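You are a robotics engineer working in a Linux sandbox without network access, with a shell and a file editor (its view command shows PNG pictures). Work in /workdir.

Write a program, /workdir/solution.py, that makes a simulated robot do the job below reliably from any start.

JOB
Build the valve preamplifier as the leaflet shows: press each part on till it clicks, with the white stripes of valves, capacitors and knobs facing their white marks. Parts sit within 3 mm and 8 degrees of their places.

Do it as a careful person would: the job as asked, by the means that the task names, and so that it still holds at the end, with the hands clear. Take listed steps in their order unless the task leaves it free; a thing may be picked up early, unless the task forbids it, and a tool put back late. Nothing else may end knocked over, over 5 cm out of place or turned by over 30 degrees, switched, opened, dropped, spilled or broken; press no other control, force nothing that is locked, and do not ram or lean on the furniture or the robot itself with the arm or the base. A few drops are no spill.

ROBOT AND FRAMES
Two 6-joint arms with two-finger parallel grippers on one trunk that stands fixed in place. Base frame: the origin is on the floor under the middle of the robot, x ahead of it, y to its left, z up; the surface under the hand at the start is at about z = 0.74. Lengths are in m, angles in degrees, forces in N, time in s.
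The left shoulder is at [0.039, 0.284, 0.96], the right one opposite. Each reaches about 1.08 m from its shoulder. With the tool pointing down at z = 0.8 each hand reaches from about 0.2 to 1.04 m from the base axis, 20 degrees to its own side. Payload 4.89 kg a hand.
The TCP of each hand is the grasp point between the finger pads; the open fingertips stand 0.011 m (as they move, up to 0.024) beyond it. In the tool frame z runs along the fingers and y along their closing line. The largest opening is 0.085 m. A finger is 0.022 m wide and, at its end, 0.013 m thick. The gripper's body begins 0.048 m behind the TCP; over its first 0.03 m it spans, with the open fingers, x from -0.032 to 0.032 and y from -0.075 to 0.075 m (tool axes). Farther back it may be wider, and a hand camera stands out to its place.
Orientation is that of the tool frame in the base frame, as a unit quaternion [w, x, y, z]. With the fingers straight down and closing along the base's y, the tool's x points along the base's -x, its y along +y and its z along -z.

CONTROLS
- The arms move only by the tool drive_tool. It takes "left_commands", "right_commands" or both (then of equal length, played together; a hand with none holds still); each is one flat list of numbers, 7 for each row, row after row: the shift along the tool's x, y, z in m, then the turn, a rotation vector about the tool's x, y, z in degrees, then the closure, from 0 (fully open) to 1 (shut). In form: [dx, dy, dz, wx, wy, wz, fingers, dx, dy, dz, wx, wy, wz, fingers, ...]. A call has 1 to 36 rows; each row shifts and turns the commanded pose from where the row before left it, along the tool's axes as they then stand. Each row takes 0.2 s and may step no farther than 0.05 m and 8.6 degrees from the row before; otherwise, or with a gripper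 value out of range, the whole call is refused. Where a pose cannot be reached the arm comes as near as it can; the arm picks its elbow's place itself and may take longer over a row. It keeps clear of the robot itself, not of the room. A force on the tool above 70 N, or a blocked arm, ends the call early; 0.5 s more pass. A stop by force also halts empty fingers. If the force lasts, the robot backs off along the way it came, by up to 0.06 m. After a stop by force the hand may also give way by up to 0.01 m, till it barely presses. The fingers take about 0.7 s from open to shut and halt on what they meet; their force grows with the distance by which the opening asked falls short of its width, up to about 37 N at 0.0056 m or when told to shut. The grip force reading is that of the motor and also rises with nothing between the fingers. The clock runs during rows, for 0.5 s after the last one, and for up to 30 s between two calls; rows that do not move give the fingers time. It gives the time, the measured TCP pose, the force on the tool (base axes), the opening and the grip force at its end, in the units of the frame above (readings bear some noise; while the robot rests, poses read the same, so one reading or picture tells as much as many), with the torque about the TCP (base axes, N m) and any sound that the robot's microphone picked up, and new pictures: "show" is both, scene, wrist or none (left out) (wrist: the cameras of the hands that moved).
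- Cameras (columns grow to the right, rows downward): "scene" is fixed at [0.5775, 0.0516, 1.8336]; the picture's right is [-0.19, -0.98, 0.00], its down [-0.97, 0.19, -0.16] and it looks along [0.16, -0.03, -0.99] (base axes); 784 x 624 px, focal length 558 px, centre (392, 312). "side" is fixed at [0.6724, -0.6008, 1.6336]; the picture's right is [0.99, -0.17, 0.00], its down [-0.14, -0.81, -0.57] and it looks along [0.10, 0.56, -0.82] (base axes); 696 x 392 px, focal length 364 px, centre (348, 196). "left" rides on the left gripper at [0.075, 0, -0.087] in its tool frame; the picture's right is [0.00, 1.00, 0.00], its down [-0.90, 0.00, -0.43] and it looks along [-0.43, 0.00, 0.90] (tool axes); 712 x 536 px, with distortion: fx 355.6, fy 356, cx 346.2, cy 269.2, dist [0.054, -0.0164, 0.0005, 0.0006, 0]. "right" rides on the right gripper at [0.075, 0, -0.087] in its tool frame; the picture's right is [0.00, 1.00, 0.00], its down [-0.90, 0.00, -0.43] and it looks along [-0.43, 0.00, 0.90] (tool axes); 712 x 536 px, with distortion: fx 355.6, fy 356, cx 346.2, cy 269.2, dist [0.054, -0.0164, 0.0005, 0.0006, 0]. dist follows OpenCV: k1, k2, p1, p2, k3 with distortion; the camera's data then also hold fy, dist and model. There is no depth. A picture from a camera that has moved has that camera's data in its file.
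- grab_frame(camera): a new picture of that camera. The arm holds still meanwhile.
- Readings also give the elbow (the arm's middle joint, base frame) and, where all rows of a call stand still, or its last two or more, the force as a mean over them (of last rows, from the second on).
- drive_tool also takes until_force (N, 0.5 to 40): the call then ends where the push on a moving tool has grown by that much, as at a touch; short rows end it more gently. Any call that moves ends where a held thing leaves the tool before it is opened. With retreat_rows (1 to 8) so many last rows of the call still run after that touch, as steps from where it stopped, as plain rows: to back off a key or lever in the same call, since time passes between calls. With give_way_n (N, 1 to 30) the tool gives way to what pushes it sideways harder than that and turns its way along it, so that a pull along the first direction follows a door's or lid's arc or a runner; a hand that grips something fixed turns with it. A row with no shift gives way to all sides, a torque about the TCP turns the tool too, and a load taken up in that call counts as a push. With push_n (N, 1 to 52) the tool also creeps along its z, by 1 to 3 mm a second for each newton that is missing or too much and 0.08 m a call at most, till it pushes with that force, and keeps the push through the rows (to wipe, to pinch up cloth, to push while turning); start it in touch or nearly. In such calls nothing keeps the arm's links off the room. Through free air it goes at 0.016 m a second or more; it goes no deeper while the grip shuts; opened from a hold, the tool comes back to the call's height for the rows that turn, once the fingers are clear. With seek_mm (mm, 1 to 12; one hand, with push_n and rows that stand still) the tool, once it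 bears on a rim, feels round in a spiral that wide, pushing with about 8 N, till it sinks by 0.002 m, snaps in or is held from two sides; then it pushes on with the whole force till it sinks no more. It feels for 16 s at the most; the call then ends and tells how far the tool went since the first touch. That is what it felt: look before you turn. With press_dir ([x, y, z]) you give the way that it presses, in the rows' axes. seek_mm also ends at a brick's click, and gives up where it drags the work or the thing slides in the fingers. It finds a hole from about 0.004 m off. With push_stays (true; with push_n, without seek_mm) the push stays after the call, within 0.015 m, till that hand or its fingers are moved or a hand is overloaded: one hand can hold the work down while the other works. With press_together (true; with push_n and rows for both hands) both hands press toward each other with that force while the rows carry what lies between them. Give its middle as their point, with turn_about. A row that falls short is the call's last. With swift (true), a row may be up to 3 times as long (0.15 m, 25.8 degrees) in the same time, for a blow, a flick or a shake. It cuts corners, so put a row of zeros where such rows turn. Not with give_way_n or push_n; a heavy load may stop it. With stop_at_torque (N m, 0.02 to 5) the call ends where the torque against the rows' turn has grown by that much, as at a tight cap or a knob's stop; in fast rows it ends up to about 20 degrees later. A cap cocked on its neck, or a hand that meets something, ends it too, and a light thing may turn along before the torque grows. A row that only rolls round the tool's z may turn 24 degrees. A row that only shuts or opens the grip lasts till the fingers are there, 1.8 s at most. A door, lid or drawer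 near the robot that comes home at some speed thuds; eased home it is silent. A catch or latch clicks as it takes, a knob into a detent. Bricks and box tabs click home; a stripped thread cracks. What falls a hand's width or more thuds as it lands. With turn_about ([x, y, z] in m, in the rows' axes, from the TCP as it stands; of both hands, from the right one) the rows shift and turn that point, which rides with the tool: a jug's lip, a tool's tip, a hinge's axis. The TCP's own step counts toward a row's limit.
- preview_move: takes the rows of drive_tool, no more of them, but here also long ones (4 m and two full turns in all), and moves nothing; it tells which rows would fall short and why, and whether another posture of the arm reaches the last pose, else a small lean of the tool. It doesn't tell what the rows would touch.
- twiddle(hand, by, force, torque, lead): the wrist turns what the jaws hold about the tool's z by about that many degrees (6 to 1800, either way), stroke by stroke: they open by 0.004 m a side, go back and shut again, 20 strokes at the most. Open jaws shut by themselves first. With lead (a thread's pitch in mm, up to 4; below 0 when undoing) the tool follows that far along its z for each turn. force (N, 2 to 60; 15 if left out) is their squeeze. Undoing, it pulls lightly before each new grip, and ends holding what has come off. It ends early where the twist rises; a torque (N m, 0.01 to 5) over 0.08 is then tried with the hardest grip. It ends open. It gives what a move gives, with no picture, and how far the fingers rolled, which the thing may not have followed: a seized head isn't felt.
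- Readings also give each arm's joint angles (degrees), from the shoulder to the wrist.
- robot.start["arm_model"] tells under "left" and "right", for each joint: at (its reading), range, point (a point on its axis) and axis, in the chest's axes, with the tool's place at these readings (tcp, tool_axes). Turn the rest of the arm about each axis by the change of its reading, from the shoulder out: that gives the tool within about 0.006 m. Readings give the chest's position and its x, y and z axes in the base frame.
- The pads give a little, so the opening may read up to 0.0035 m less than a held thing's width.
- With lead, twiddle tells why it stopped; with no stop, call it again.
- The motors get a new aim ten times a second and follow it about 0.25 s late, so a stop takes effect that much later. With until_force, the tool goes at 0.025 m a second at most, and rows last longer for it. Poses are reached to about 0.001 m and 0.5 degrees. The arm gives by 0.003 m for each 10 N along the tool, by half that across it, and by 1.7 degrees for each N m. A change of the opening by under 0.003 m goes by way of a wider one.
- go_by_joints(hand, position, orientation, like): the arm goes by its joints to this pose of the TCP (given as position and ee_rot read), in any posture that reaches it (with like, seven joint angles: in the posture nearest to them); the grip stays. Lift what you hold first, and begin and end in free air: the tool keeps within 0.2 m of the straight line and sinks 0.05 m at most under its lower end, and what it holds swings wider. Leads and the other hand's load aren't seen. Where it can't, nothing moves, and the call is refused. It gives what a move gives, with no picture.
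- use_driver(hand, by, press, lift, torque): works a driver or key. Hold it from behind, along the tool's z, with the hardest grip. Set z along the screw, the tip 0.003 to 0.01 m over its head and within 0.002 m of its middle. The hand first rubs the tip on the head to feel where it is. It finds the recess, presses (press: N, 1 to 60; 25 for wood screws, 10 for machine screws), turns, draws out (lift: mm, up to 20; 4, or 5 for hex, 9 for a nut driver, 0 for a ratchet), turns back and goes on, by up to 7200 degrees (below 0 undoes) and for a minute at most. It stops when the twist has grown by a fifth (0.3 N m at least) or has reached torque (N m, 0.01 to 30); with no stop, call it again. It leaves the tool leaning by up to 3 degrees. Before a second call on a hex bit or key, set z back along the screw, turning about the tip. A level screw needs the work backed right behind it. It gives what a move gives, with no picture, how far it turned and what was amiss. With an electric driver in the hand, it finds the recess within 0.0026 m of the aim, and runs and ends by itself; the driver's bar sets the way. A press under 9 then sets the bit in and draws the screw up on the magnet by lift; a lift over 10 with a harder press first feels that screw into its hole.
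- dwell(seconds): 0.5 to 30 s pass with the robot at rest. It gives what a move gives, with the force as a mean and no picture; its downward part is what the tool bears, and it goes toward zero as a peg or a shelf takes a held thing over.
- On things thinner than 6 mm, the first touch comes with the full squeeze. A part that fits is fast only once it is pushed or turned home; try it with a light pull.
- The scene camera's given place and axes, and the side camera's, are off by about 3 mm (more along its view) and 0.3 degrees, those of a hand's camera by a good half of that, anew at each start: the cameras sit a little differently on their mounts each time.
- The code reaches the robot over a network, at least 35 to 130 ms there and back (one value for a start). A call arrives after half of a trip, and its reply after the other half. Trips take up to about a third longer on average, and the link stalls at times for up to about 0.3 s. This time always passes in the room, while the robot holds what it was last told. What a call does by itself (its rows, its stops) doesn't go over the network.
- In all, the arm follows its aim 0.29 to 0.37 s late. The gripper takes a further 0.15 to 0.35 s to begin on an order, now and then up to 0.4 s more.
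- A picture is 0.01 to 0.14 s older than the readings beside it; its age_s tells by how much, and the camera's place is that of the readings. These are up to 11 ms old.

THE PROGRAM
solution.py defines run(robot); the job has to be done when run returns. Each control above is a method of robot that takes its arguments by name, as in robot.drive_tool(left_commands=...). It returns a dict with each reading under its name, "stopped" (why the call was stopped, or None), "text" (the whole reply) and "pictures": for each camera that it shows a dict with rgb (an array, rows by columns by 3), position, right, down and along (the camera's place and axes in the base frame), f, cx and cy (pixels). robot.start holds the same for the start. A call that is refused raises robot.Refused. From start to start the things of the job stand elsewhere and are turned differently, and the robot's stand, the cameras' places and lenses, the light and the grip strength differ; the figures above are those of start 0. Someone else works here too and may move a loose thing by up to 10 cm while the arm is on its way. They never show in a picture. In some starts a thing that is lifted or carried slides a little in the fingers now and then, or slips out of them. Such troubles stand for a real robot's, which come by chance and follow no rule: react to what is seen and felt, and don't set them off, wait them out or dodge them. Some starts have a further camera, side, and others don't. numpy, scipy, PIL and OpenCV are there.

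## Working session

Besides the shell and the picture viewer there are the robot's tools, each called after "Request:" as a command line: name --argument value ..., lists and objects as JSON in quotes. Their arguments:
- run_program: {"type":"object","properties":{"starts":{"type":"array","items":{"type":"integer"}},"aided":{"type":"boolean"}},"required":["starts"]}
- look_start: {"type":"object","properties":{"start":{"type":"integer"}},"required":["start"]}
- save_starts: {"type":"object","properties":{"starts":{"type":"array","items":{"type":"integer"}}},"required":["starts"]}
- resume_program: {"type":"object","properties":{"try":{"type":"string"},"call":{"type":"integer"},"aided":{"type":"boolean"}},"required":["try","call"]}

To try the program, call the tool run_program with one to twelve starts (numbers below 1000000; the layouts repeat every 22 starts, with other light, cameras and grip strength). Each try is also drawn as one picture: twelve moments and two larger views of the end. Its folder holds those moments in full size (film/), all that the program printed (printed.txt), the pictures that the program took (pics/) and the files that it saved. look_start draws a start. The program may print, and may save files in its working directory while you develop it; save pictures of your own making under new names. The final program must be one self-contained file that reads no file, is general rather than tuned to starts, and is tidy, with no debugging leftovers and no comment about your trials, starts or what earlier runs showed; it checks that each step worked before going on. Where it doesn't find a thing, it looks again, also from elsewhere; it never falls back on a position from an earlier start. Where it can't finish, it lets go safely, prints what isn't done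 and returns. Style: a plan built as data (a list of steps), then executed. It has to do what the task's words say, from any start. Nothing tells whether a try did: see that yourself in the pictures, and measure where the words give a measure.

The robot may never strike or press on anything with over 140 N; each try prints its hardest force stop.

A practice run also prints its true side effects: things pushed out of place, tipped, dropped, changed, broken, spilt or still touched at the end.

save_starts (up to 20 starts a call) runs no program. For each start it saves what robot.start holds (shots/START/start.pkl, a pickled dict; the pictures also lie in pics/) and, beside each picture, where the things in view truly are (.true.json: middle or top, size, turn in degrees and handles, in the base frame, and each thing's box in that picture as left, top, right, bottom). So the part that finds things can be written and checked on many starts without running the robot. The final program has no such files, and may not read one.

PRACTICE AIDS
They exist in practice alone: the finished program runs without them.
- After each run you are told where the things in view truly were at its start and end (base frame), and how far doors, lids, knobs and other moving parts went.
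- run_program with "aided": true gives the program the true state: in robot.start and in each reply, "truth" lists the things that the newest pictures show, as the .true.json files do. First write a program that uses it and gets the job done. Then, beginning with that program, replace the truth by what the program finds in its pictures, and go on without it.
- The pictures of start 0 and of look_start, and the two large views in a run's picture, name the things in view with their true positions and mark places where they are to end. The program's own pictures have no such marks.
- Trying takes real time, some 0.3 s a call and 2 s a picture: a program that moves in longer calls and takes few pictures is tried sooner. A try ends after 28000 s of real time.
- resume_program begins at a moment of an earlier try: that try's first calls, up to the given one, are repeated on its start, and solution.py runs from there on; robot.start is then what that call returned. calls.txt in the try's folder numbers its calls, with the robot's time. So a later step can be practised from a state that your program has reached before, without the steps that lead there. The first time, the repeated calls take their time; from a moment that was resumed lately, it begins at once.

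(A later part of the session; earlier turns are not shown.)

Request:
run_program --starts '[178,179,180,181,182,183,184,185,186,187,188,189]' --aided false

```text
start 178: the program ran to its end; ended at 879 s after 311 calls; force stops 0; side effects: none; picture: runs/023_start178/film.png
truly, at the start (base frame, m): preamp chassis middle [0.831, 0.078, 0.774], turned 180.0 degrees; valve middle [0.809, 0.447, 0.78], turned 133.0 degrees; valve shield middle [0.832, -0.29, 0.774], turned -118.0 degrees; valve middle [0.849, 0.211, 0.78], turned 22.0 degrees; valve shield middle [0.85, -0.125, 0.774], turned 154.0 degrees; valve middle [0.633, 0.298, 0.78], turned 54.0 degrees; valve shield middle [0.894, -0.214, 0.774], turned -71.0 degrees; transformer middle [0.661, 0.216, 0.774], turned -14.0 degrees; transformer middle [1.088, 0.223, 0.774], turned -12.0 degrees; capacitor middle [0.621, 0.112, 0.754], turned -21.0 degrees; capacitor middle [0.807, 0.199, 0.753], turned 69.0 degrees; large knob middle [0.964, -0.094, 0.75], turned -35.0 degrees; small knob middle [0.642, 0.06, 0.75], turned 57.0 degrees; small knob middle [0.773, -0.055, 0.75], turned -41.0 degrees; large knob middle [0.671, -0.154, 0.75], turned 57.0 degrees; valve board middle [0.81, 0.32, 0.748], turned -90.0 degrees
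truly, at the end (base frame, m): preamp chassis middle [0.831, 0.078, 0.774], turned 180.0 degrees; valve middle [0.831, 0.026, 0.838], turned 180.0 degrees; valve shield middle [0.831, 0.026, 0.828], turned -103.0 degrees; valve middle [0.773, 0.027, 0.838], turned 180.0 degrees; valve shield middle [0.889, 0.026, 0.828], turned 169.0 degrees; valve middle [0.889, 0.026, 0.838], turned 180.0 degrees; valve shield middle [0.773, 0.027, 0.828], turned -41.0 degrees; transformer middle [0.949, 0.026, 0.832], turned 180.0 degrees; transformer middle [0.712, 0.027, 0.832], turned 0.0 degrees; capacitor middle [0.743, 0.083, 0.824], turned 180.0 degrees; capacitor middle [0.919, 0.082, 0.824], turned 180.0 degrees; large knob middle [0.719, 0.135, 0.807], turned -180.0 degrees; small knob middle [0.791, 0.135, 0.807], turned 179.0 degrees; small knob middle [0.871, 0.134, 0.807], turned 180.0 degrees; large knob middle [0.943, 0.134, 0.807], turned -179.0 degrees
The preamplifier is built.

start 179: the program ran to its end; ended at 850 s after 344 calls; force stops 0; side effects: none; picture: runs/023_start179/film.png
truly, at the start (base frame, m): preamp chassis middle [0.799, 0.032, 0.774], turned -91.0 degrees; valve middle [0.669, 0.134, 0.78], turned 137.0 degrees; valve shield middle [0.719, -0.307, 0.774], turned -43.0 degrees; valve middle [0.781, 0.246, 0.785], turned -116.0 degrees; valve shield middle [0.948, -0.21, 0.774], turned 82.0 degrees; valve middle [0.636, 0.217, 0.78], turned 134.0 degrees; valve shield middle [1.041, -0.288, 0.774], turned 60.0 degrees; transformer middle [0.939, 0.089, 0.774], turned -147.0 degrees; transformer middle [0.924, 0.243, 0.779], turned -97.0 degrees; capacitor middle [0.632, 0.003, 0.753], turned -63.0 degrees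; capacitor middle [0.669, 0.451, 0.754], turned -14.0 degrees; large knob middle [0.896, -0.343, 0.75], turned 100.0 degrees; small knob middle [0.642, -0.236, 0.75], turned -147.0 degrees; small knob middle [0.892, -0.218, 0.75], turned -14.0 degrees; large knob middle [0.72, -0.165, 0.75], turned -51.0 degrees
truly, at the end (base frame, m): preamp chassis middle [0.799, 0.032, 0.774], turned -91.0 degrees; valve middle [0.851, 0.03, 0.838], turned -93.0 degrees; valve shield middle [0.851, 0.03, 0.828], turned 15.0 degrees; valve middle [0.849, -0.028, 0.838], turned -92.0 degrees; valve shield middle [0.852, 0.088, 0.828], turned 140.0 degrees; valve middle [0.852, 0.088, 0.838], turned -92.0 degrees; valve shield middle [0.849, -0.028, 0.828], turned 119.0 degrees; transformer middle [0.853, 0.147, 0.832], turned 89.0 degrees; transformer middle [0.848, -0.087, 0.832], turned -91.0 degrees; capacitor middle [0.793, -0.056, 0.824], turned -91.0 degrees; capacitor middle [0.797, 0.12, 0.824], turned -91.0 degrees; large knob middle [0.74, -0.079, 0.807], turned -92.0 degrees; small knob middle [0.744, 0.073, 0.807], turned -91.0 degrees; small knob middle [0.742, -0.007, 0.807], turned -88.0 degrees; large knob middle [0.745, 0.145, 0.807], turned -91.0 degrees
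The preamplifier is built.

start 180: the program ran to its end; ended at 1063 s after 405 calls; force stops 0; side effects: none; picture: runs/023_start180/film.png
truly, at the start (base frame, m): preamp chassis middle [0.798, -0.073, 0.774], turned -90.0 degrees; valve middle [0.652, -0.029, 0.78], turned -116.0 degrees; valve shield middle [0.832, -0.425, 0.774], turned -135.0 degrees; valve middle [1.011, -0.093, 0.78], turned 12.0 degrees; valve shield middle [0.721, -0.367, 0.774], turned 171.0 degrees; valve middle [0.946, -0.032, 0.78], turned 147.0 degrees; valve shield middle [0.664, -0.11, 0.774], turned 81.0 degrees; transformer middle [0.681, 0.318, 0.774], turned 123.0 degrees; transformer middle [0.918, 0.134, 0.779], turned -96.0 degrees; capacitor middle [0.668, 0.06, 0.754], turned 143.0 degrees; capacitor middle [0.832, 0.327, 0.754], turned 85.0 degrees; large knob middle [0.801, -0.336, 0.75], turned -144.0 degrees; small knob middle [0.939, -0.136, 0.75], turned -62.0 degrees; small knob middle [0.886, -0.302, 0.75], turned 100.0 degrees; large knob middle [0.637, -0.275, 0.75], turned -136.0 degrees; valve board middle [0.81, 0.17, 0.748], turned -90.0 degrees
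truly, at the end (base frame, m): preamp chassis middle [0.797, -0.073, 0.774], turned -90.0 degrees; valve middle [0.849, -0.073, 0.838], turned -90.0 degrees; valve shield middle [0.849, -0.015, 0.828], turned -60.0 degrees; valve middle [0.849, -0.016, 0.838], turned -91.0 degrees; valve shield middle [0.849, -0.131, 0.828], turned -144.0 degrees; valve middle [0.849, -0.132, 0.838], turned -91.0 degrees; valve shield middle [0.849, -0.073, 0.828], turned 110.0 degrees; transformer middle [0.85, 0.045, 0.832], turned 90.0 degrees; transformer middle [0.849, -0.191, 0.832], turned -90.0 degrees; capacitor middle [0.792, -0.161, 0.824], turned -90.0 degrees; capacitor middle [0.794, 0.015, 0.824], turned -90.0 degrees; large knob middle [0.74, -0.185, 0.807], turned -90.0 degrees; small knob middle [0.741, -0.113, 0.807], turned -90.0 degrees; small knob middle [0.741, -0.033, 0.807], turned -92.0 degrees; large knob middle [0.742, 0.039, 0.807], turned -90.0 degrees
Setback: the green transformer has left the fingers
Setback: the left arm was stopped on its way
Setback: the right arm was stopped on its way
The preamplifier is built.

start 181: the program ran to its end; ended at 1030 s after 387 calls; force stops 0; side effects: none; picture: runs/023_start181/film.png
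truly, at the start (base frame, m): preamp chassis middle [0.88, -0.125, 0.774], turned 97.0 degrees; valve middle [0.719, -0.112, 0.78], turned 82.0 degrees; valve shield middle [1.043, -0.298, 0.774], turned -158.0 degrees; valve middle [0.724, 0.28, 0.78], turned -49.0 degrees; valve shield middle [0.983, -0.38, 0.774], turned 120.0 degrees; valve middle [0.867, 0.108, 0.785], turned -52.0 degrees; valve shield middle [0.649, -0.359, 0.774], turned 147.0 degrees; transformer middle [0.879, 0.307, 0.774], turned 88.0 degrees; transformer middle [0.94, 0.113, 0.779], turned -93.0 degrees; capacitor middle [0.663, 0.218, 0.754], turned 131.0 degrees; capacitor middle [0.644, 0.056, 0.754], turned -138.0 degrees; large knob middle [0.686, -0.049, 0.75], turned 109.0 degrees; small knob middle [0.759, -0.319, 0.75], turned -45.0 degrees; small knob middle [0.724, -0.368, 0.75], turned 83.0 degrees; large knob middle [0.648, -0.199, 0.75], turned 89.0 degrees; valve board middle [0.83, 0.142, 0.748], turned -87.0 degrees
truly, at the end (base frame, m): preamp chassis middle [0.88, -0.125, 0.774], turned 97.0 degrees; valve middle [0.828, -0.131, 0.838], turned 97.0 degrees; valve shield middle [0.822, -0.074, 0.828], turned 149.0 degrees; valve middle [0.835, -0.189, 0.838], turned 97.0 degrees; valve shield middle [0.835, -0.189, 0.828], turned -173.0 degrees; valve middle [0.822, -0.073, 0.838], turned 96.0 degrees; valve shield middle [0.829, -0.131, 0.828], turned -162.0 degrees; transformer middle [0.843, -0.249, 0.832], turned 97.0 degrees; transformer middle [0.815, -0.014, 0.832], turned -83.0 degrees; capacitor middle [0.874, -0.037, 0.824], turned 97.0 degrees; capacitor middle [0.895, -0.212, 0.824], turned 97.0 degrees; large knob middle [0.949, -0.23, 0.807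], turned 97.0 degrees; small knob middle [0.931, -0.079, 0.807], turned 96.0 degrees; small knob middle [0.941, -0.158, 0.807], turned 97.0 degrees; large knob middle [0.923, -0.007, 0.807], turned 97.0 degrees
The preamplifier is built.

start 182: the program ran to its end; ended at 1073 s after 414 calls; force stops 0; side effects: none; picture: runs/023_start182/film.png
truly, at the start (base frame, m): preamp chassis middle [0.85, -0.03, 0.774], turned -90.0 degrees; valve middle [0.997, 0.002, 0.78], turned -126.0 degrees; valve shield middle [0.714, -0.107, 0.774], turned 90.0 degrees; valve middle [0.769, 0.342, 0.78], turned -111.0 degrees; valve shield middle [0.769, -0.241, 0.774], turned -18.0 degrees; valve middle [0.841, 0.351, 0.78], turned -6.0 degrees; valve shield middle [0.873, -0.401, 0.774], turned -107.0 degrees; transformer middle [0.939, 0.379, 0.774], turned -100.0 degrees; transformer middle [1.0, -0.133, 0.774], turned 171.0 degrees; capacitor middle [0.677, 0.107, 0.753], turned 83.0 degrees; capacitor middle [0.715, 0.029, 0.753], turned -99.0 degrees; large knob middle [0.681, -0.346, 0.75], turned 172.0 degrees; small knob middle [0.728, -0.006, 0.75], turned -169.0 degrees; small knob middle [0.694, -0.204, 0.75], turned 160.0 degrees; large knob middle [1.066, -0.277, 0.75], turned 117.0 degrees; valve board middle [0.86, 0.22, 0.748], turned -90.0 degrees
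truly, at the end (base frame, m): preamp chassis middle [0.85, -0.03, 0.774], turned -90.0 degrees; valve middle [0.901, -0.03, 0.838], turned -90.0 degrees; valve shield middle [0.902, -0.03, 0.828], turned 136.0 degrees; valve middle [0.902, -0.088, 0.838], turned -91.0 degrees; valve shield middle [0.902, 0.028, 0.828], turned -48.0 degrees; valve middle [0.902, 0.028, 0.838], turned -90.0 degrees; valve shield middle [0.902, -0.088, 0.828], turned -33.0 degrees; transformer middle [0.902, 0.088, 0.832], turned 90.0 degrees; transformer middle [0.008, -0.214, 0.065], turned 58.0 degrees; capacitor middle [0.846, 0.058, 0.824], turned -90.0 degrees; capacitor middle [0.845, -0.118, 0.824], turned -90.0 degrees; large knob middle [0.794, 0.082, 0.807], turned -90.0 degrees; small knob middle [0.794, 0.01, 0.807], turned -93.0 degrees; small knob middle [0.794, -0.07, 0.807], turned -90.0 degrees; large knob middle [0.794, -0.142, 0.807], turned -90.0 degrees
Setback: the yellow transformer has left the fingers
Setback: the yellow transformer has left the fingers
Setback: no yellow transformer is to be found
Setback: no yellow transformer is to be found
Not done: transformer OUTPUT

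start 183: the program ran to its end; ended at 1090 s after 442 calls; force stops 0; side effects: none; picture: runs/023_start183/film.png
truly, at the start (base frame, m): preamp chassis middle [0.803, -0.02, 0.774], turned -86.0 degrees; valve middle [1.0, 0.087, 0.78], turned -6.0 degrees; valve shield middle [0.734, -0.441, 0.774], turned -158.0 degrees; valve middle [0.654, 0.019, 0.78], turned -39.0 degrees; valve shield middle [0.905, -0.32, 0.774], turned 66.0 degrees; valve middle [1.001, 0.032, 0.78], turned 156.0 degrees; valve shield middle [0.928, -0.237, 0.774], turned 104.0 degrees; transformer middle [0.98, -0.058, 0.774], turned -65.0 degrees; transformer middle [0.669, 0.341, 0.774], turned 52.0 degrees; capacitor middle [0.642, 0.289, 0.754], turned 10.0 degrees; capacitor middle [0.841, 0.35, 0.754], turned -56.0 degrees; large knob middle [0.861, -0.238, 0.75], turned -58.0 degrees; small knob middle [0.667, -0.247, 0.75], turned -148.0 degrees; small knob middle [0.741, -0.235, 0.75], turned -14.0 degrees; large knob middle [0.662, -0.085, 0.75], turned -16.0 degrees; valve board middle [0.81, 0.22, 0.748], turned -90.0 degrees
truly, at the end (base frame, m): preamp chassis middle [0.803, -0.02, 0.774], turned -86.0 degrees; valve middle [0.851, 0.041, 0.838], turned -87.0 degrees; valve shield middle [0.855, -0.017, 0.828], turned -80.0 degrees; valve middle [0.855, -0.017, 0.838], turned -87.0 degrees; valve shield middle [0.858, -0.075, 0.828], turned 89.0 degrees; valve middle [0.858, -0.075, 0.838], turned -87.0 degrees; valve shield middle [0.851, 0.041, 0.828], turned 168.0 degrees; transformer middle [0.847, 0.102, 0.832], turned -86.0 degrees; transformer middle [0.862, -0.135, 0.832], turned 94.0 degrees; capacitor middle [0.792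, 0.067, 0.824], turned -86.0 degrees; capacitor middle [0.804, -0.108, 0.824], turned -86.0 degrees; large knob middle [0.74, 0.088, 0.807], turned -87.0 degrees; small knob middle [0.744, 0.016, 0.807], turned -86.0 degrees; small knob middle [0.749, -0.063, 0.807], turned -87.0 degrees; large knob middle [0.754, -0.135, 0.807], turned -87.0 degrees
Setback: the fingers did not close on the shield
Setback: the shield has left the fingers
Setback: shield V3 did not click
The preamplifier is built.

start 184: the program ran to its end; ended at 946 s after 365 calls; force stops 0; side effects: none; picture: runs/023_start184/film.png
truly, at the start (base frame, m): preamp chassis middle [0.785, -0.155, 0.774], turned -88.0 degrees; valve middle [0.65, -0.054, 0.78], turned -111.0 degrees; valve shield middle [0.719, -0.393, 0.774], turned 39.0 degrees; valve middle [1.012, 0.005, 0.78], turned -111.0 degrees; valve shield middle [0.909, -0.476, 0.774], turned -72.0 degrees; valve middle [0.75, 0.305, 0.78], turned 26.0 degrees; valve shield middle [0.855, -0.363, 0.774], turned 55.0 degrees; transformer middle [0.927, 0.265, 0.774], turned -170.0 degrees; transformer middle [0.985, -0.122, 0.774], turned -65.0 degrees; capacitor middle [0.774, 0.27, 0.754], turned -101.0 degrees; capacitor middle [0.783, 0.231, 0.754], turned 75.0 degrees; large knob middle [0.665, -0.48, 0.75], turned 90.0 degrees; small knob middle [0.647, -0.391, 0.75], turned 147.0 degrees; small knob middle [0.638, -0.202, 0.75], turned -96.0 degrees; large knob middle [0.927, -0.231, 0.75], turned 89.0 degrees
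truly, at the end (base frame, m): preamp chassis middle [0.785, -0.156, 0.774], turned -88.0 degrees; valve middle [0.839, -0.211, 0.838], turned -87.0 degrees; valve shield middle [0.839, -0.211, 0.828], turned 101.0 degrees; valve middle [0.834, -0.095, 0.838], turned -88.0 degrees; valve shield middle [0.837, -0.153, 0.828], turned -4.0 degrees; valve middle [0.836, -0.153, 0.838], turned -86.0 degrees; valve shield middle [0.834, -0.095, 0.828], turned 102.0 degrees; transformer middle [0.832, -0.035, 0.832], turned 92.0 degrees; transformer middle [0.842, -0.271, 0.832], turned -88.0 degrees; capacitor middle [0.777, -0.068, 0.823], turned -88.0 degrees; capacitor middle [0.784, -0.244, 0.824], turned -88.0 degrees; large knob middle [0.724, -0.046, 0.807], turned -88.0 degrees; small knob middle [0.73, -0.198, 0.807], turned -87.0 degrees; small knob middle [0.727, -0.118, 0.807], turned -88.0 degrees; large knob middle [0.733, -0.27, 0.807], turned -88.0 degrees
Setback: the shield has left the fingers
The preamplifier is built.

start 185: the program ran to its end; ended at 805 s after 320 calls; force stops 0; side effects: none; picture: runs/023_start185/film.png
truly, at the start (base frame, m): preamp chassis middle [0.856, -0.132, 0.774], turned -1.0 degrees; valve middle [0.652, -0.106, 0.78], turned -37.0 degrees; valve shield middle [0.747, -0.453, 0.774], turned 70.0 degrees; valve middle [0.812, 0.236, 0.78], turned 123.0 degrees; valve shield middle [0.967, -0.513, 0.774], turned 17.0 degrees; valve middle [0.659, -0.241, 0.78], turned -152.0 degrees; valve shield middle [0.821, -0.289, 0.774], turned 45.0 degrees; transformer middle [0.831, 0.147, 0.779], turned -77.0 degrees; transformer middle [0.727, 0.28, 0.774], turned -22.0 degrees; capacitor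 middle [0.621, -0.053, 0.753], turned -56.0 degrees; capacitor middle [1.011, 0.146, 0.754], turned -24.0 degrees; large knob middle [0.948, -0.402, 0.75], turned -17.0 degrees; small knob middle [0.748, -0.333, 0.75], turned -161.0 degrees; small knob middle [0.683, -0.302, 0.75], turned 152.0 degrees; large knob middle [0.801, -0.548, 0.75], turned 120.0 degrees; valve board middle [0.789, 0.107, 0.748], turned -85.0 degrees
truly, at the end (base frame, m): preamp chassis middle [0.856, -0.132, 0.774], turned -1.0 degrees; valve middle [0.857, -0.08, 0.838], turned -1.0 degrees; valve shield middle [0.799, -0.079, 0.828], turned 99.0 degrees; valve middle [0.799, -0.079, 0.838], turned 0.0 degrees; valve shield middle [0.915, -0.081, 0.828], turned 46.0 degrees; valve middle [0.916, -0.081, 0.838], turned 0.0 degrees; valve shield middle [0.857, -0.08, 0.828], turned 59.0 degrees; transformer middle [0.739, -0.078, 0.832], turned -1.0 degrees; transformer middle [0.975, -0.082, 0.832], turned 179.0 degrees; capacitor middle [0.768, -0.135, 0.824], turned -1.0 degrees; capacitor middle [0.944, -0.138, 0.824], turned -1.0 degrees; large knob middle [0.744, -0.186, 0.807], turned 1.0 degrees; small knob middle [0.815, -0.188, 0.807], turned -2.0 degrees; small knob middle [0.895, -0.189, 0.807], turned -1.0 degrees; large knob middle [0.967, -0.19, 0.807], turned -1.0 degrees
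The preamplifier is built.

start 186: the program ran to its end; ended at 959 s after 376 calls; force stops 0; side effects: none; picture: runs/023_start186/film.png
truly, at the start (base frame, m): preamp chassis middle [0.842, 0.084, 0.774], turned 179.0 degrees; valve middle [0.685, -0.082, 0.78], turned 20.0 degrees; valve shield middle [0.77, -0.101, 0.774], turned 136.0 degrees; valve middle [0.636, 0.226, 0.78], turned 56.0 degrees; valve shield middle [0.877, -0.139, 0.774], turned -163.0 degrees; valve middle [0.794, 0.495, 0.78], turned 167.0 degrees; valve shield middle [0.686, -0.259, 0.774], turned -91.0 degrees; transformer middle [0.855, 0.356, 0.779], turned -82.0 degrees; transformer middle [0.94, 0.474, 0.774], turned 109.0 degrees; capacitor middle [0.645, 0.327, 0.754], turned -1.0 degrees; capacitor middle [0.768, 0.415, 0.754], turned -58.0 degrees; large knob middle [0.943, -0.117, 0.75], turned 86.0 degrees; small knob middle [0.652, -0.032, 0.75], turned -13.0 degrees; small knob middle [0.918, -0.235, 0.75], turned 3.0 degrees; large knob middle [0.801, -0.215, 0.75], turned 13.0 degrees; valve board middle [0.81, 0.32, 0.748], turned -90.0 degrees
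truly, at the end (base frame, m): preamp chassis middle [0.842, 0.084, 0.774], turned 179.0 degrees; valve middle [0.783, 0.033, 0.838], turned 180.0 degrees; valve shield middle [0.841, 0.032, 0.828], turned 151.0 degrees; valve middle [0.899, 0.031, 0.838], turned 178.0 degrees; valve shield middle [0.783, 0.033, 0.828], turned -156.0 degrees; valve middle [0.841, 0.032, 0.838], turned 179.0 degrees; valve shield middle [0.899, 0.031, 0.828], turned -63.0 degrees; transformer middle [0.959, 0.03, 0.832], turned 179.0 degrees; transformer middle [0.723, 0.035, 0.832], turned 179.0 degrees; capacitor middle [0.93, 0.086, 0.824], turned 179.0 degrees; capacitor middle [0.754, 0.09, 0.824], turned 179.0 degrees; large knob middle [0.731, 0.142, 0.807], turned 179.0 degrees; small knob middle [0.883, 0.139, 0.807], turned 178.0 degrees; small knob middle [0.803, 0.141, 0.807], turned -179.0 degrees; large knob middle [0.955, 0.138, 0.807], turned 179.0 degrees
Setback: the shield has left the fingers
Setback: the left arm was stopped on its way
The preamplifier is built.

start 187: the program ran to its end; ended at 807 s after 316 calls; force stops 0; side effects: none; picture: runs/023_start187/film.png
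truly, at the start (base frame, m): preamp chassis middle [0.795, -0.13, 0.774], turned -90.0 degrees; valve middle [0.656, 0.017, 0.78], turned 49.0 degrees; valve shield middle [0.973, -0.439, 0.774], turned 14.0 degrees; valve middle [0.772, 0.092, 0.785], turned -117.0 degrees; valve shield middle [0.937, -0.127, 0.774], turned 159.0 degrees; valve middle [0.988, 0.041, 0.78], turned -39.0 degrees; valve shield middle [0.657, -0.239, 0.774], turned -59.0 degrees; transformer middle [0.739, 0.288, 0.774], turned 159.0 degrees; transformer middle [0.978, -0.037, 0.774], turned 28.0 degrees; capacitor middle [0.667, 0.24, 0.753], turned -160.0 degrees; capacitor middle [0.993, 0.11, 0.754], turned 99.0 degrees; large knob middle [0.864, -0.342, 0.75], turned -165.0 degrees; small knob middle [0.895, -0.408, 0.75], turned -159.0 degrees; small knob middle [0.686, -0.342, 0.75], turned -22.0 degrees; large knob middle [0.693, -0.535, 0.75], turned 136.0 degrees; valve board middle [0.808, 0.127, 0.748], turned -92.0 degrees
truly, at the end (base frame, m): preamp chassis middle [0.795, -0.13, 0.774], turned -90.0 degrees; valve middle [0.847, -0.129, 0.838], turned -90.0 degrees; valve shield middle [0.846, -0.071, 0.828], turned 86.0 degrees; valve middle [0.846, -0.188, 0.838], turned -90.0 degrees; valve shield middle [0.847, -0.187, 0.828], turned -111.0 degrees; valve middle [0.846, -0.071, 0.838], turned -90.0 degrees; valve shield middle [0.847, -0.129, 0.828], turned -13.0 degrees; transformer middle [0.846, -0.011, 0.832], turned 90.0 degrees; transformer middle [0.847, -0.247, 0.832], turned -90.0 degrees; capacitor middle [0.791, -0.218, 0.824], turned -90.0 degrees; capacitor middle [0.79, -0.042, 0.824], turned -90.0 degrees; large knob middle [0.739, -0.242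, 0.807], turned -90.0 degrees; small knob middle [0.739, -0.09, 0.807], turned -92.0 degrees; small knob middle [0.739, -0.17, 0.807], turned -84.0 degrees; large knob middle [0.738, -0.018, 0.807], turned -90.0 degrees
The preamplifier is built.

start 188: the program ran to its end; ended at 792 s after 284 calls; force stops 0; side effects: none; picture: runs/023_start188/film.png
truly, at the start (base frame, m): preamp chassis middle [0.798, -0.102, 0.774], turned -93.0 degrees; valve middle [0.993, -0.119, 0.78], turned -48.0 degrees; valve shield middle [0.883, -0.351, 0.774], turned -83.0 degrees; valve middle [0.63, -0.047, 0.78], turned -101.0 degrees; valve shield middle [0.648, -0.236, 0.774], turned -57.0 degrees; valve middle [0.961, -0.006, 0.78], turned -16.0 degrees; valve shield middle [0.912, -0.516, 0.774], turned -150.0 degrees; transformer middle [1.076, 0.158, 0.774], turned 147.0 degrees; transformer middle [0.752, 0.301, 0.774], turned -50.0 degrees; capacitor middle [0.671, 0.026, 0.754], turned -93.0 degrees; capacitor middle [0.775, 0.206, 0.771], turned -60.0 degrees; large knob middle [0.731, -0.319, 0.75], turned -23.0 degrees; small knob middle [0.642, -0.125, 0.75], turned 131.0 degrees; small knob middle [0.714, -0.459, 0.75], turned -103.0 degrees; large knob middle [0.979, -0.207, 0.75], turned -124.0 degrees; valve board middle [0.81, 0.17, 0.748], turned -90.0 degrees
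truly, at the end (base frame, m): preamp chassis middle [0.798, -0.102, 0.774], turned -93.0 degrees; valve middle [0.853, -0.047, 0.838], turned -92.0 degrees; valve shield middle [0.847, -0.163, 0.828], turned -41.0 degrees; valve middle [0.85, -0.106, 0.838], turned -93.0 degrees; valve shield middle [0.853, -0.047, 0.828], turned -75.0 degrees; valve middle [0.846, -0.163, 0.838], turned -94.0 degrees; valve shield middle [0.85, -0.105, 0.828], turned -93.0 degrees; transformer middle [0.856, 0.013, 0.832], turned 87.0 degrees; transformer middle [0.843, -0.223, 0.832], turned -93.0 degrees; capacitor middle [0.789, -0.19, 0.824], turned -93.0 degrees; capacitor middle [0.799, -0.014, 0.823], turned -93.0 degrees; large knob middle [0.748, 0.013, 0.807], turned -93.0 degrees; small knob middle [0.74, -0.139, 0.807], turned -93.0 degrees; small knob middle [0.744, -0.059, 0.807], turned -93.0 degrees; large knob middle [0.736, -0.211, 0.807], turned -93.0 degrees
The preamplifier is built.

start 189: the program ran to its end; ended at 912 s after 333 calls; force stops 0; side effects: none; picture: runs/023_start189/film.png
truly, at the start (base frame, m): preamp chassis middle [0.824, -0.096, 0.774], turned 180.0 degrees; valve middle [0.906, 0.25, 0.78], turned -106.0 degrees; valve shield middle [0.731, -0.36, 0.774], turned 84.0 degrees; valve middle [0.797, 0.224, 0.78], turned -117.0 degrees; valve shield middle [0.835, -0.315, 0.774], turned 8.0 degrees; valve middle [0.622, -0.033, 0.78], turned 154.0 degrees; valve shield middle [0.844, -0.496, 0.774], turned 48.0 degrees; transformer middle [0.855, 0.156, 0.779], turned -82.0 degrees; transformer middle [1.008, 0.155, 0.774], turned -96.0 degrees; capacitor middle [0.679, 0.254, 0.754], turned -89.0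 degrees; capacitor middle [1.03, -0.018, 0.754], turned -170.0 degrees; large knob middle [0.965, -0.522, 0.75], turned 112.0 degrees; small knob middle [0.652, -0.281, 0.75], turned -2.0 degrees; small knob middle [0.741, -0.288, 0.75], turned 46.0 degrees; large knob middle [0.982, -0.392, 0.75], turned 16.0 degrees; valve board middle [0.81, 0.12, 0.748], turned -90.0 degrees
truly, at the end (base frame, m): preamp chassis middle [0.824, -0.096, 0.774], turned 180.0 degrees; valve middle [0.765, -0.147, 0.838], turned 180.0 degrees; valve shield middle [0.765, -0.147, 0.828], turned 99.0 degrees; valve middle [0.881, -0.148, 0.838], turned 178.0 degrees; valve shield middle [0.881, -0.148, 0.828], turned 23.0 degrees; valve middle [0.823, -0.148, 0.838], turned -179.0 degrees; valve shield middle [0.823, -0.148, 0.828], turned 78.0 degrees; transformer middle [0.942, -0.148, 0.832], turned 0.0 degrees; transformer middle [0.705, -0.147, 0.832], turned 180.0 degrees; capacitor middle [0.912, -0.092, 0.824], turned 180.0 degrees; capacitor middle [0.735, -0.091, 0.824], turned 180.0 degrees; large knob middle [0.936, -0.04, 0.807], turned 179.0 degrees; small knob middle [0.784, -0.039, 0.807], turned 180.0 degrees; small knob middle [0.864, -0.04, 0.807], turned 179.0 degrees; large knob middle [0.712, -0.039, 0.807], turned 179.0 degrees
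Setback: the fingers did not close on the black knob
The preamplifier is built.
```

```bash
cd /workdir; ls runs/023_start182 runs/023_start182/film; wc -l runs/023_start182/calls.txt; ls runs/023_start182/pics | wc -l; sed -n 1,5p runs/023_start182/calls.txt | cut -c1-250
```

```text
runs/023_start182:
calls.txt
film
film.png
pics
printed.txt
solution.py

runs/023_start182/film:
00_0s.png
01_42s.png
02_89s.png
03_142s.png
04_221s.png
05_327s.png
06_512s.png
07_610s.png
08_791s.png
09_926s.png
10_1016s.png
11_1073s.png
414 runs/023_start182/calls.txt
222
1 2.8 s drive_tool
2 5.9 s drive_tool
3 6.0 s grab_frame
4 18.2 s drive_tool
5 18.3 s grab_frame
```

View /workdir/runs/023_start182/film.png

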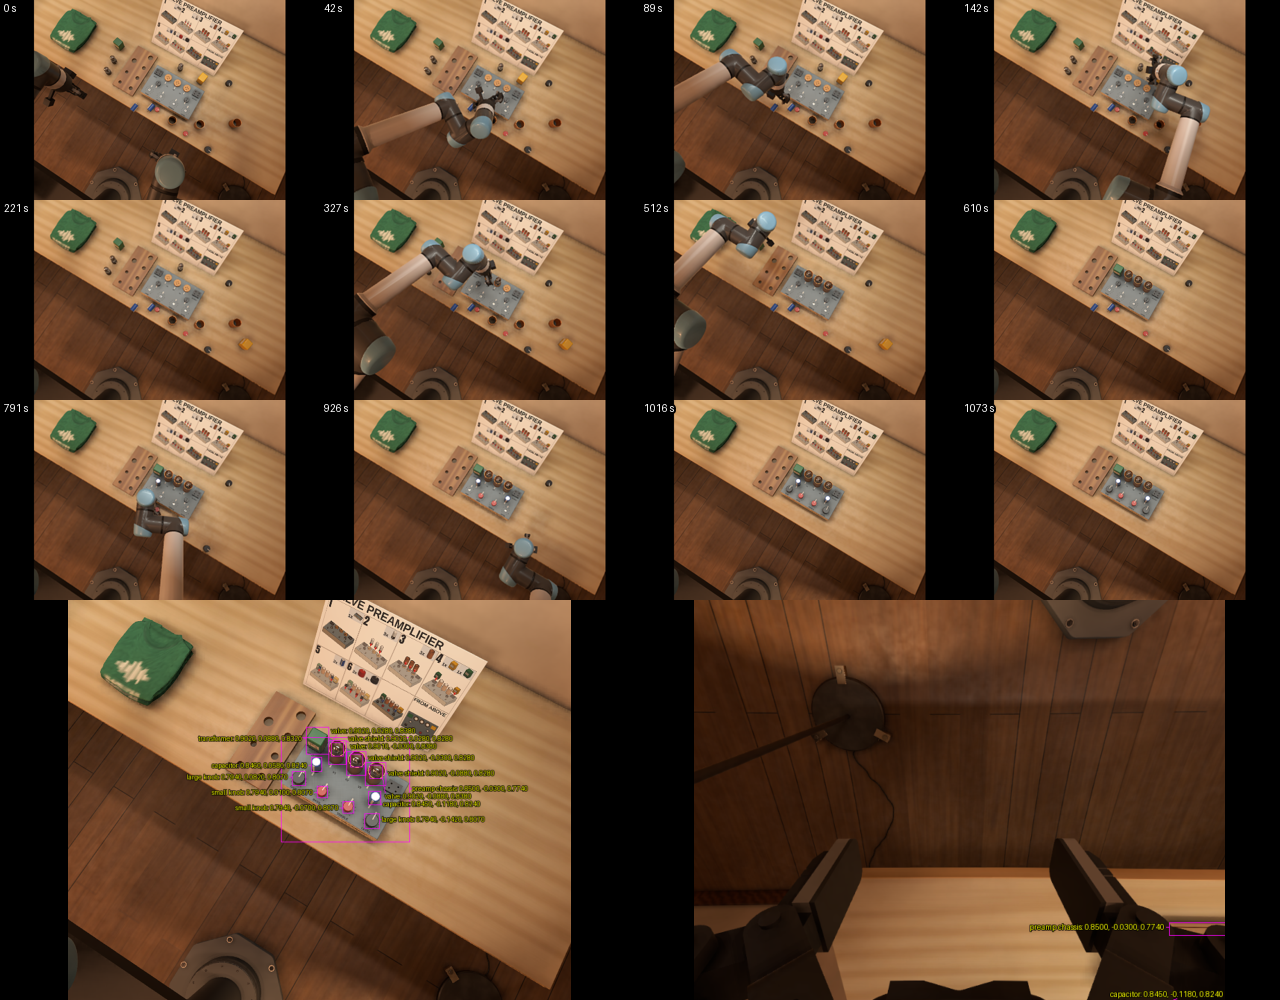

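```bash
cd /workdir; awk '$2>135 && $2<225' runs/023_start182/calls.txt | tr '\n' ';' | cut -c1-1500; echo; awk '$2>540 && $2<615' runs/023_start182/calls.txt | tr '\n' ';'; echo; ls runs/023_start182/pics | grep png | tr '\n' ' '; cat runs/023_start182/pics/$(ls runs/023_start182/pics | grep json | sed -n 20p)
```

```text
44 139.0 s drive_tool;45 139.1 s grab_frame;46 141.9 s drive_tool;47 142.0 s grab_frame;48 146.1 s drive_tool;49 146.2 s grab_frame;50 153.1 s drive_tool;51 153.2 s grab_frame;52 158.3 s drive_tool;53 158.4 s grab_frame;54 162.4 s drive_tool;55 162.5 s grab_frame;56 165.3 s drive_tool;57 165.4 s grab_frame;58 180.2 s drive_tool;59 180.3 s grab_frame;60 185.6 s drive_tool;61 186.6 s drive_tool;62 187.5 s drive_tool;63 189.6 s drive_tool;64 191.3 s drive_tool;65 194.7 s drive_tool;66 194.8 s grab_frame;67 199.4 s drive_tool;68 200.3 s drive_tool;69 201.2 s drive_tool;70 202.9 s drive_tool;71 204.0 s drive_tool;72 205.7 s drive_tool;73 220.8 s drive_tool;

191 541.2 s drive_tool;192 543.0 s drive_tool;193 550.1 s drive_tool;194 553.4 s drive_tool;195 553.5 s grab_frame;196 555.3 s drive_tool;197 560.0 s drive_tool;198 560.9 s drive_tool;199 562.5 s drive_tool;200 564.2 s drive_tool;201 565.0 s drive_tool;202 568.3 s drive_tool;203 568.4 s grab_frame;204 575.9 s drive_tool;205 576.0 s grab_frame;206 580.8 s drive_tool;207 580.9 s grab_frame;208 587.0 s drive_tool;209 587.1 s grab_frame;210 592.2 s drive_tool;211 593.1 s drive_tool;212 595.2 s drive_tool;213 597.6 s drive_tool;214 599.4 s drive_tool;215 604.1 s drive_tool;216 604.2 s grab_frame;217 607.2 s grab_frame;218 610.4 s grab_frame;
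000_left.png 000_right.png 000_scene.png 000_side.png 004_scene.png 007_right.png 010_right.png 012_right.png 017_left.png 019_left.png 022_left.png 025_left.png 027_left.png 030_left.png 033_left.png 035_left.png 038_left.png 041_left.png 044_left.png 048_right.png 051_right.png 053_right.png 057_left.png 061_right.png 064_right.png 066_right.png 069_right.png 071_right.png 074_right.png 076_right.png 079_right.png 087_right.png 098_left.png 101_left.png 109_left.png 117_left.png 125_left.png 135_left.png 140_left.png 150_right.png 157_right.png 167_right.png 173_right.png 182_left.png 189_left.png 199_right.png 208_right.png 217_left.png 223_left.png 233_right.png 241_scene.png 243_right.png 245_right.png 247_right.png 255_scene.png 256_scene.png 257_scene.png 259_left.png 261_left.png 263_left.png 265_left.png 267_left.png 269_left.png 273_right.png 275_right.png 277_right.png 279_right.png 281_right.png 283_right.png 285_right.png 287_right.png 289_scene.png 291_left.png 300_left.png 307_left.png 316_left.png 324_right.png 333_right.png 340_right.png 342_right.png 344_right.png 352_right.png 360_right.png 366_right.png 370_right.png 374_right.png 381_right.png 385_right.png 389_right.png 396_right.png 400_right.png 404_right.png 410_right.png 419_right.png 425_right.png 429_right.png 433_scene.png 434_scene.png 436_left.png 438_left.png 440_left.png 442_left.png 444_left.png 446_left.png 449_right.png 451_right.png 453_right.png 455_right.png 457_right.png 459_right.png 462_scene.png {"position": [0.6344, -0.0967, 0.8929], "right": [-0.9844, 0.176, -0.0029], "down": [0.0981, 0.5625, 0.821], "along": [0.1461, 0.8078, -0.571], "f": 355.6, "cx": 346.2, "cy": 269.2, "fy": 356.0, "dist": [0.054, -0.0164, 0.0005, 0.0006, 0], "model": "radial", "age_s": 0.092}
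```

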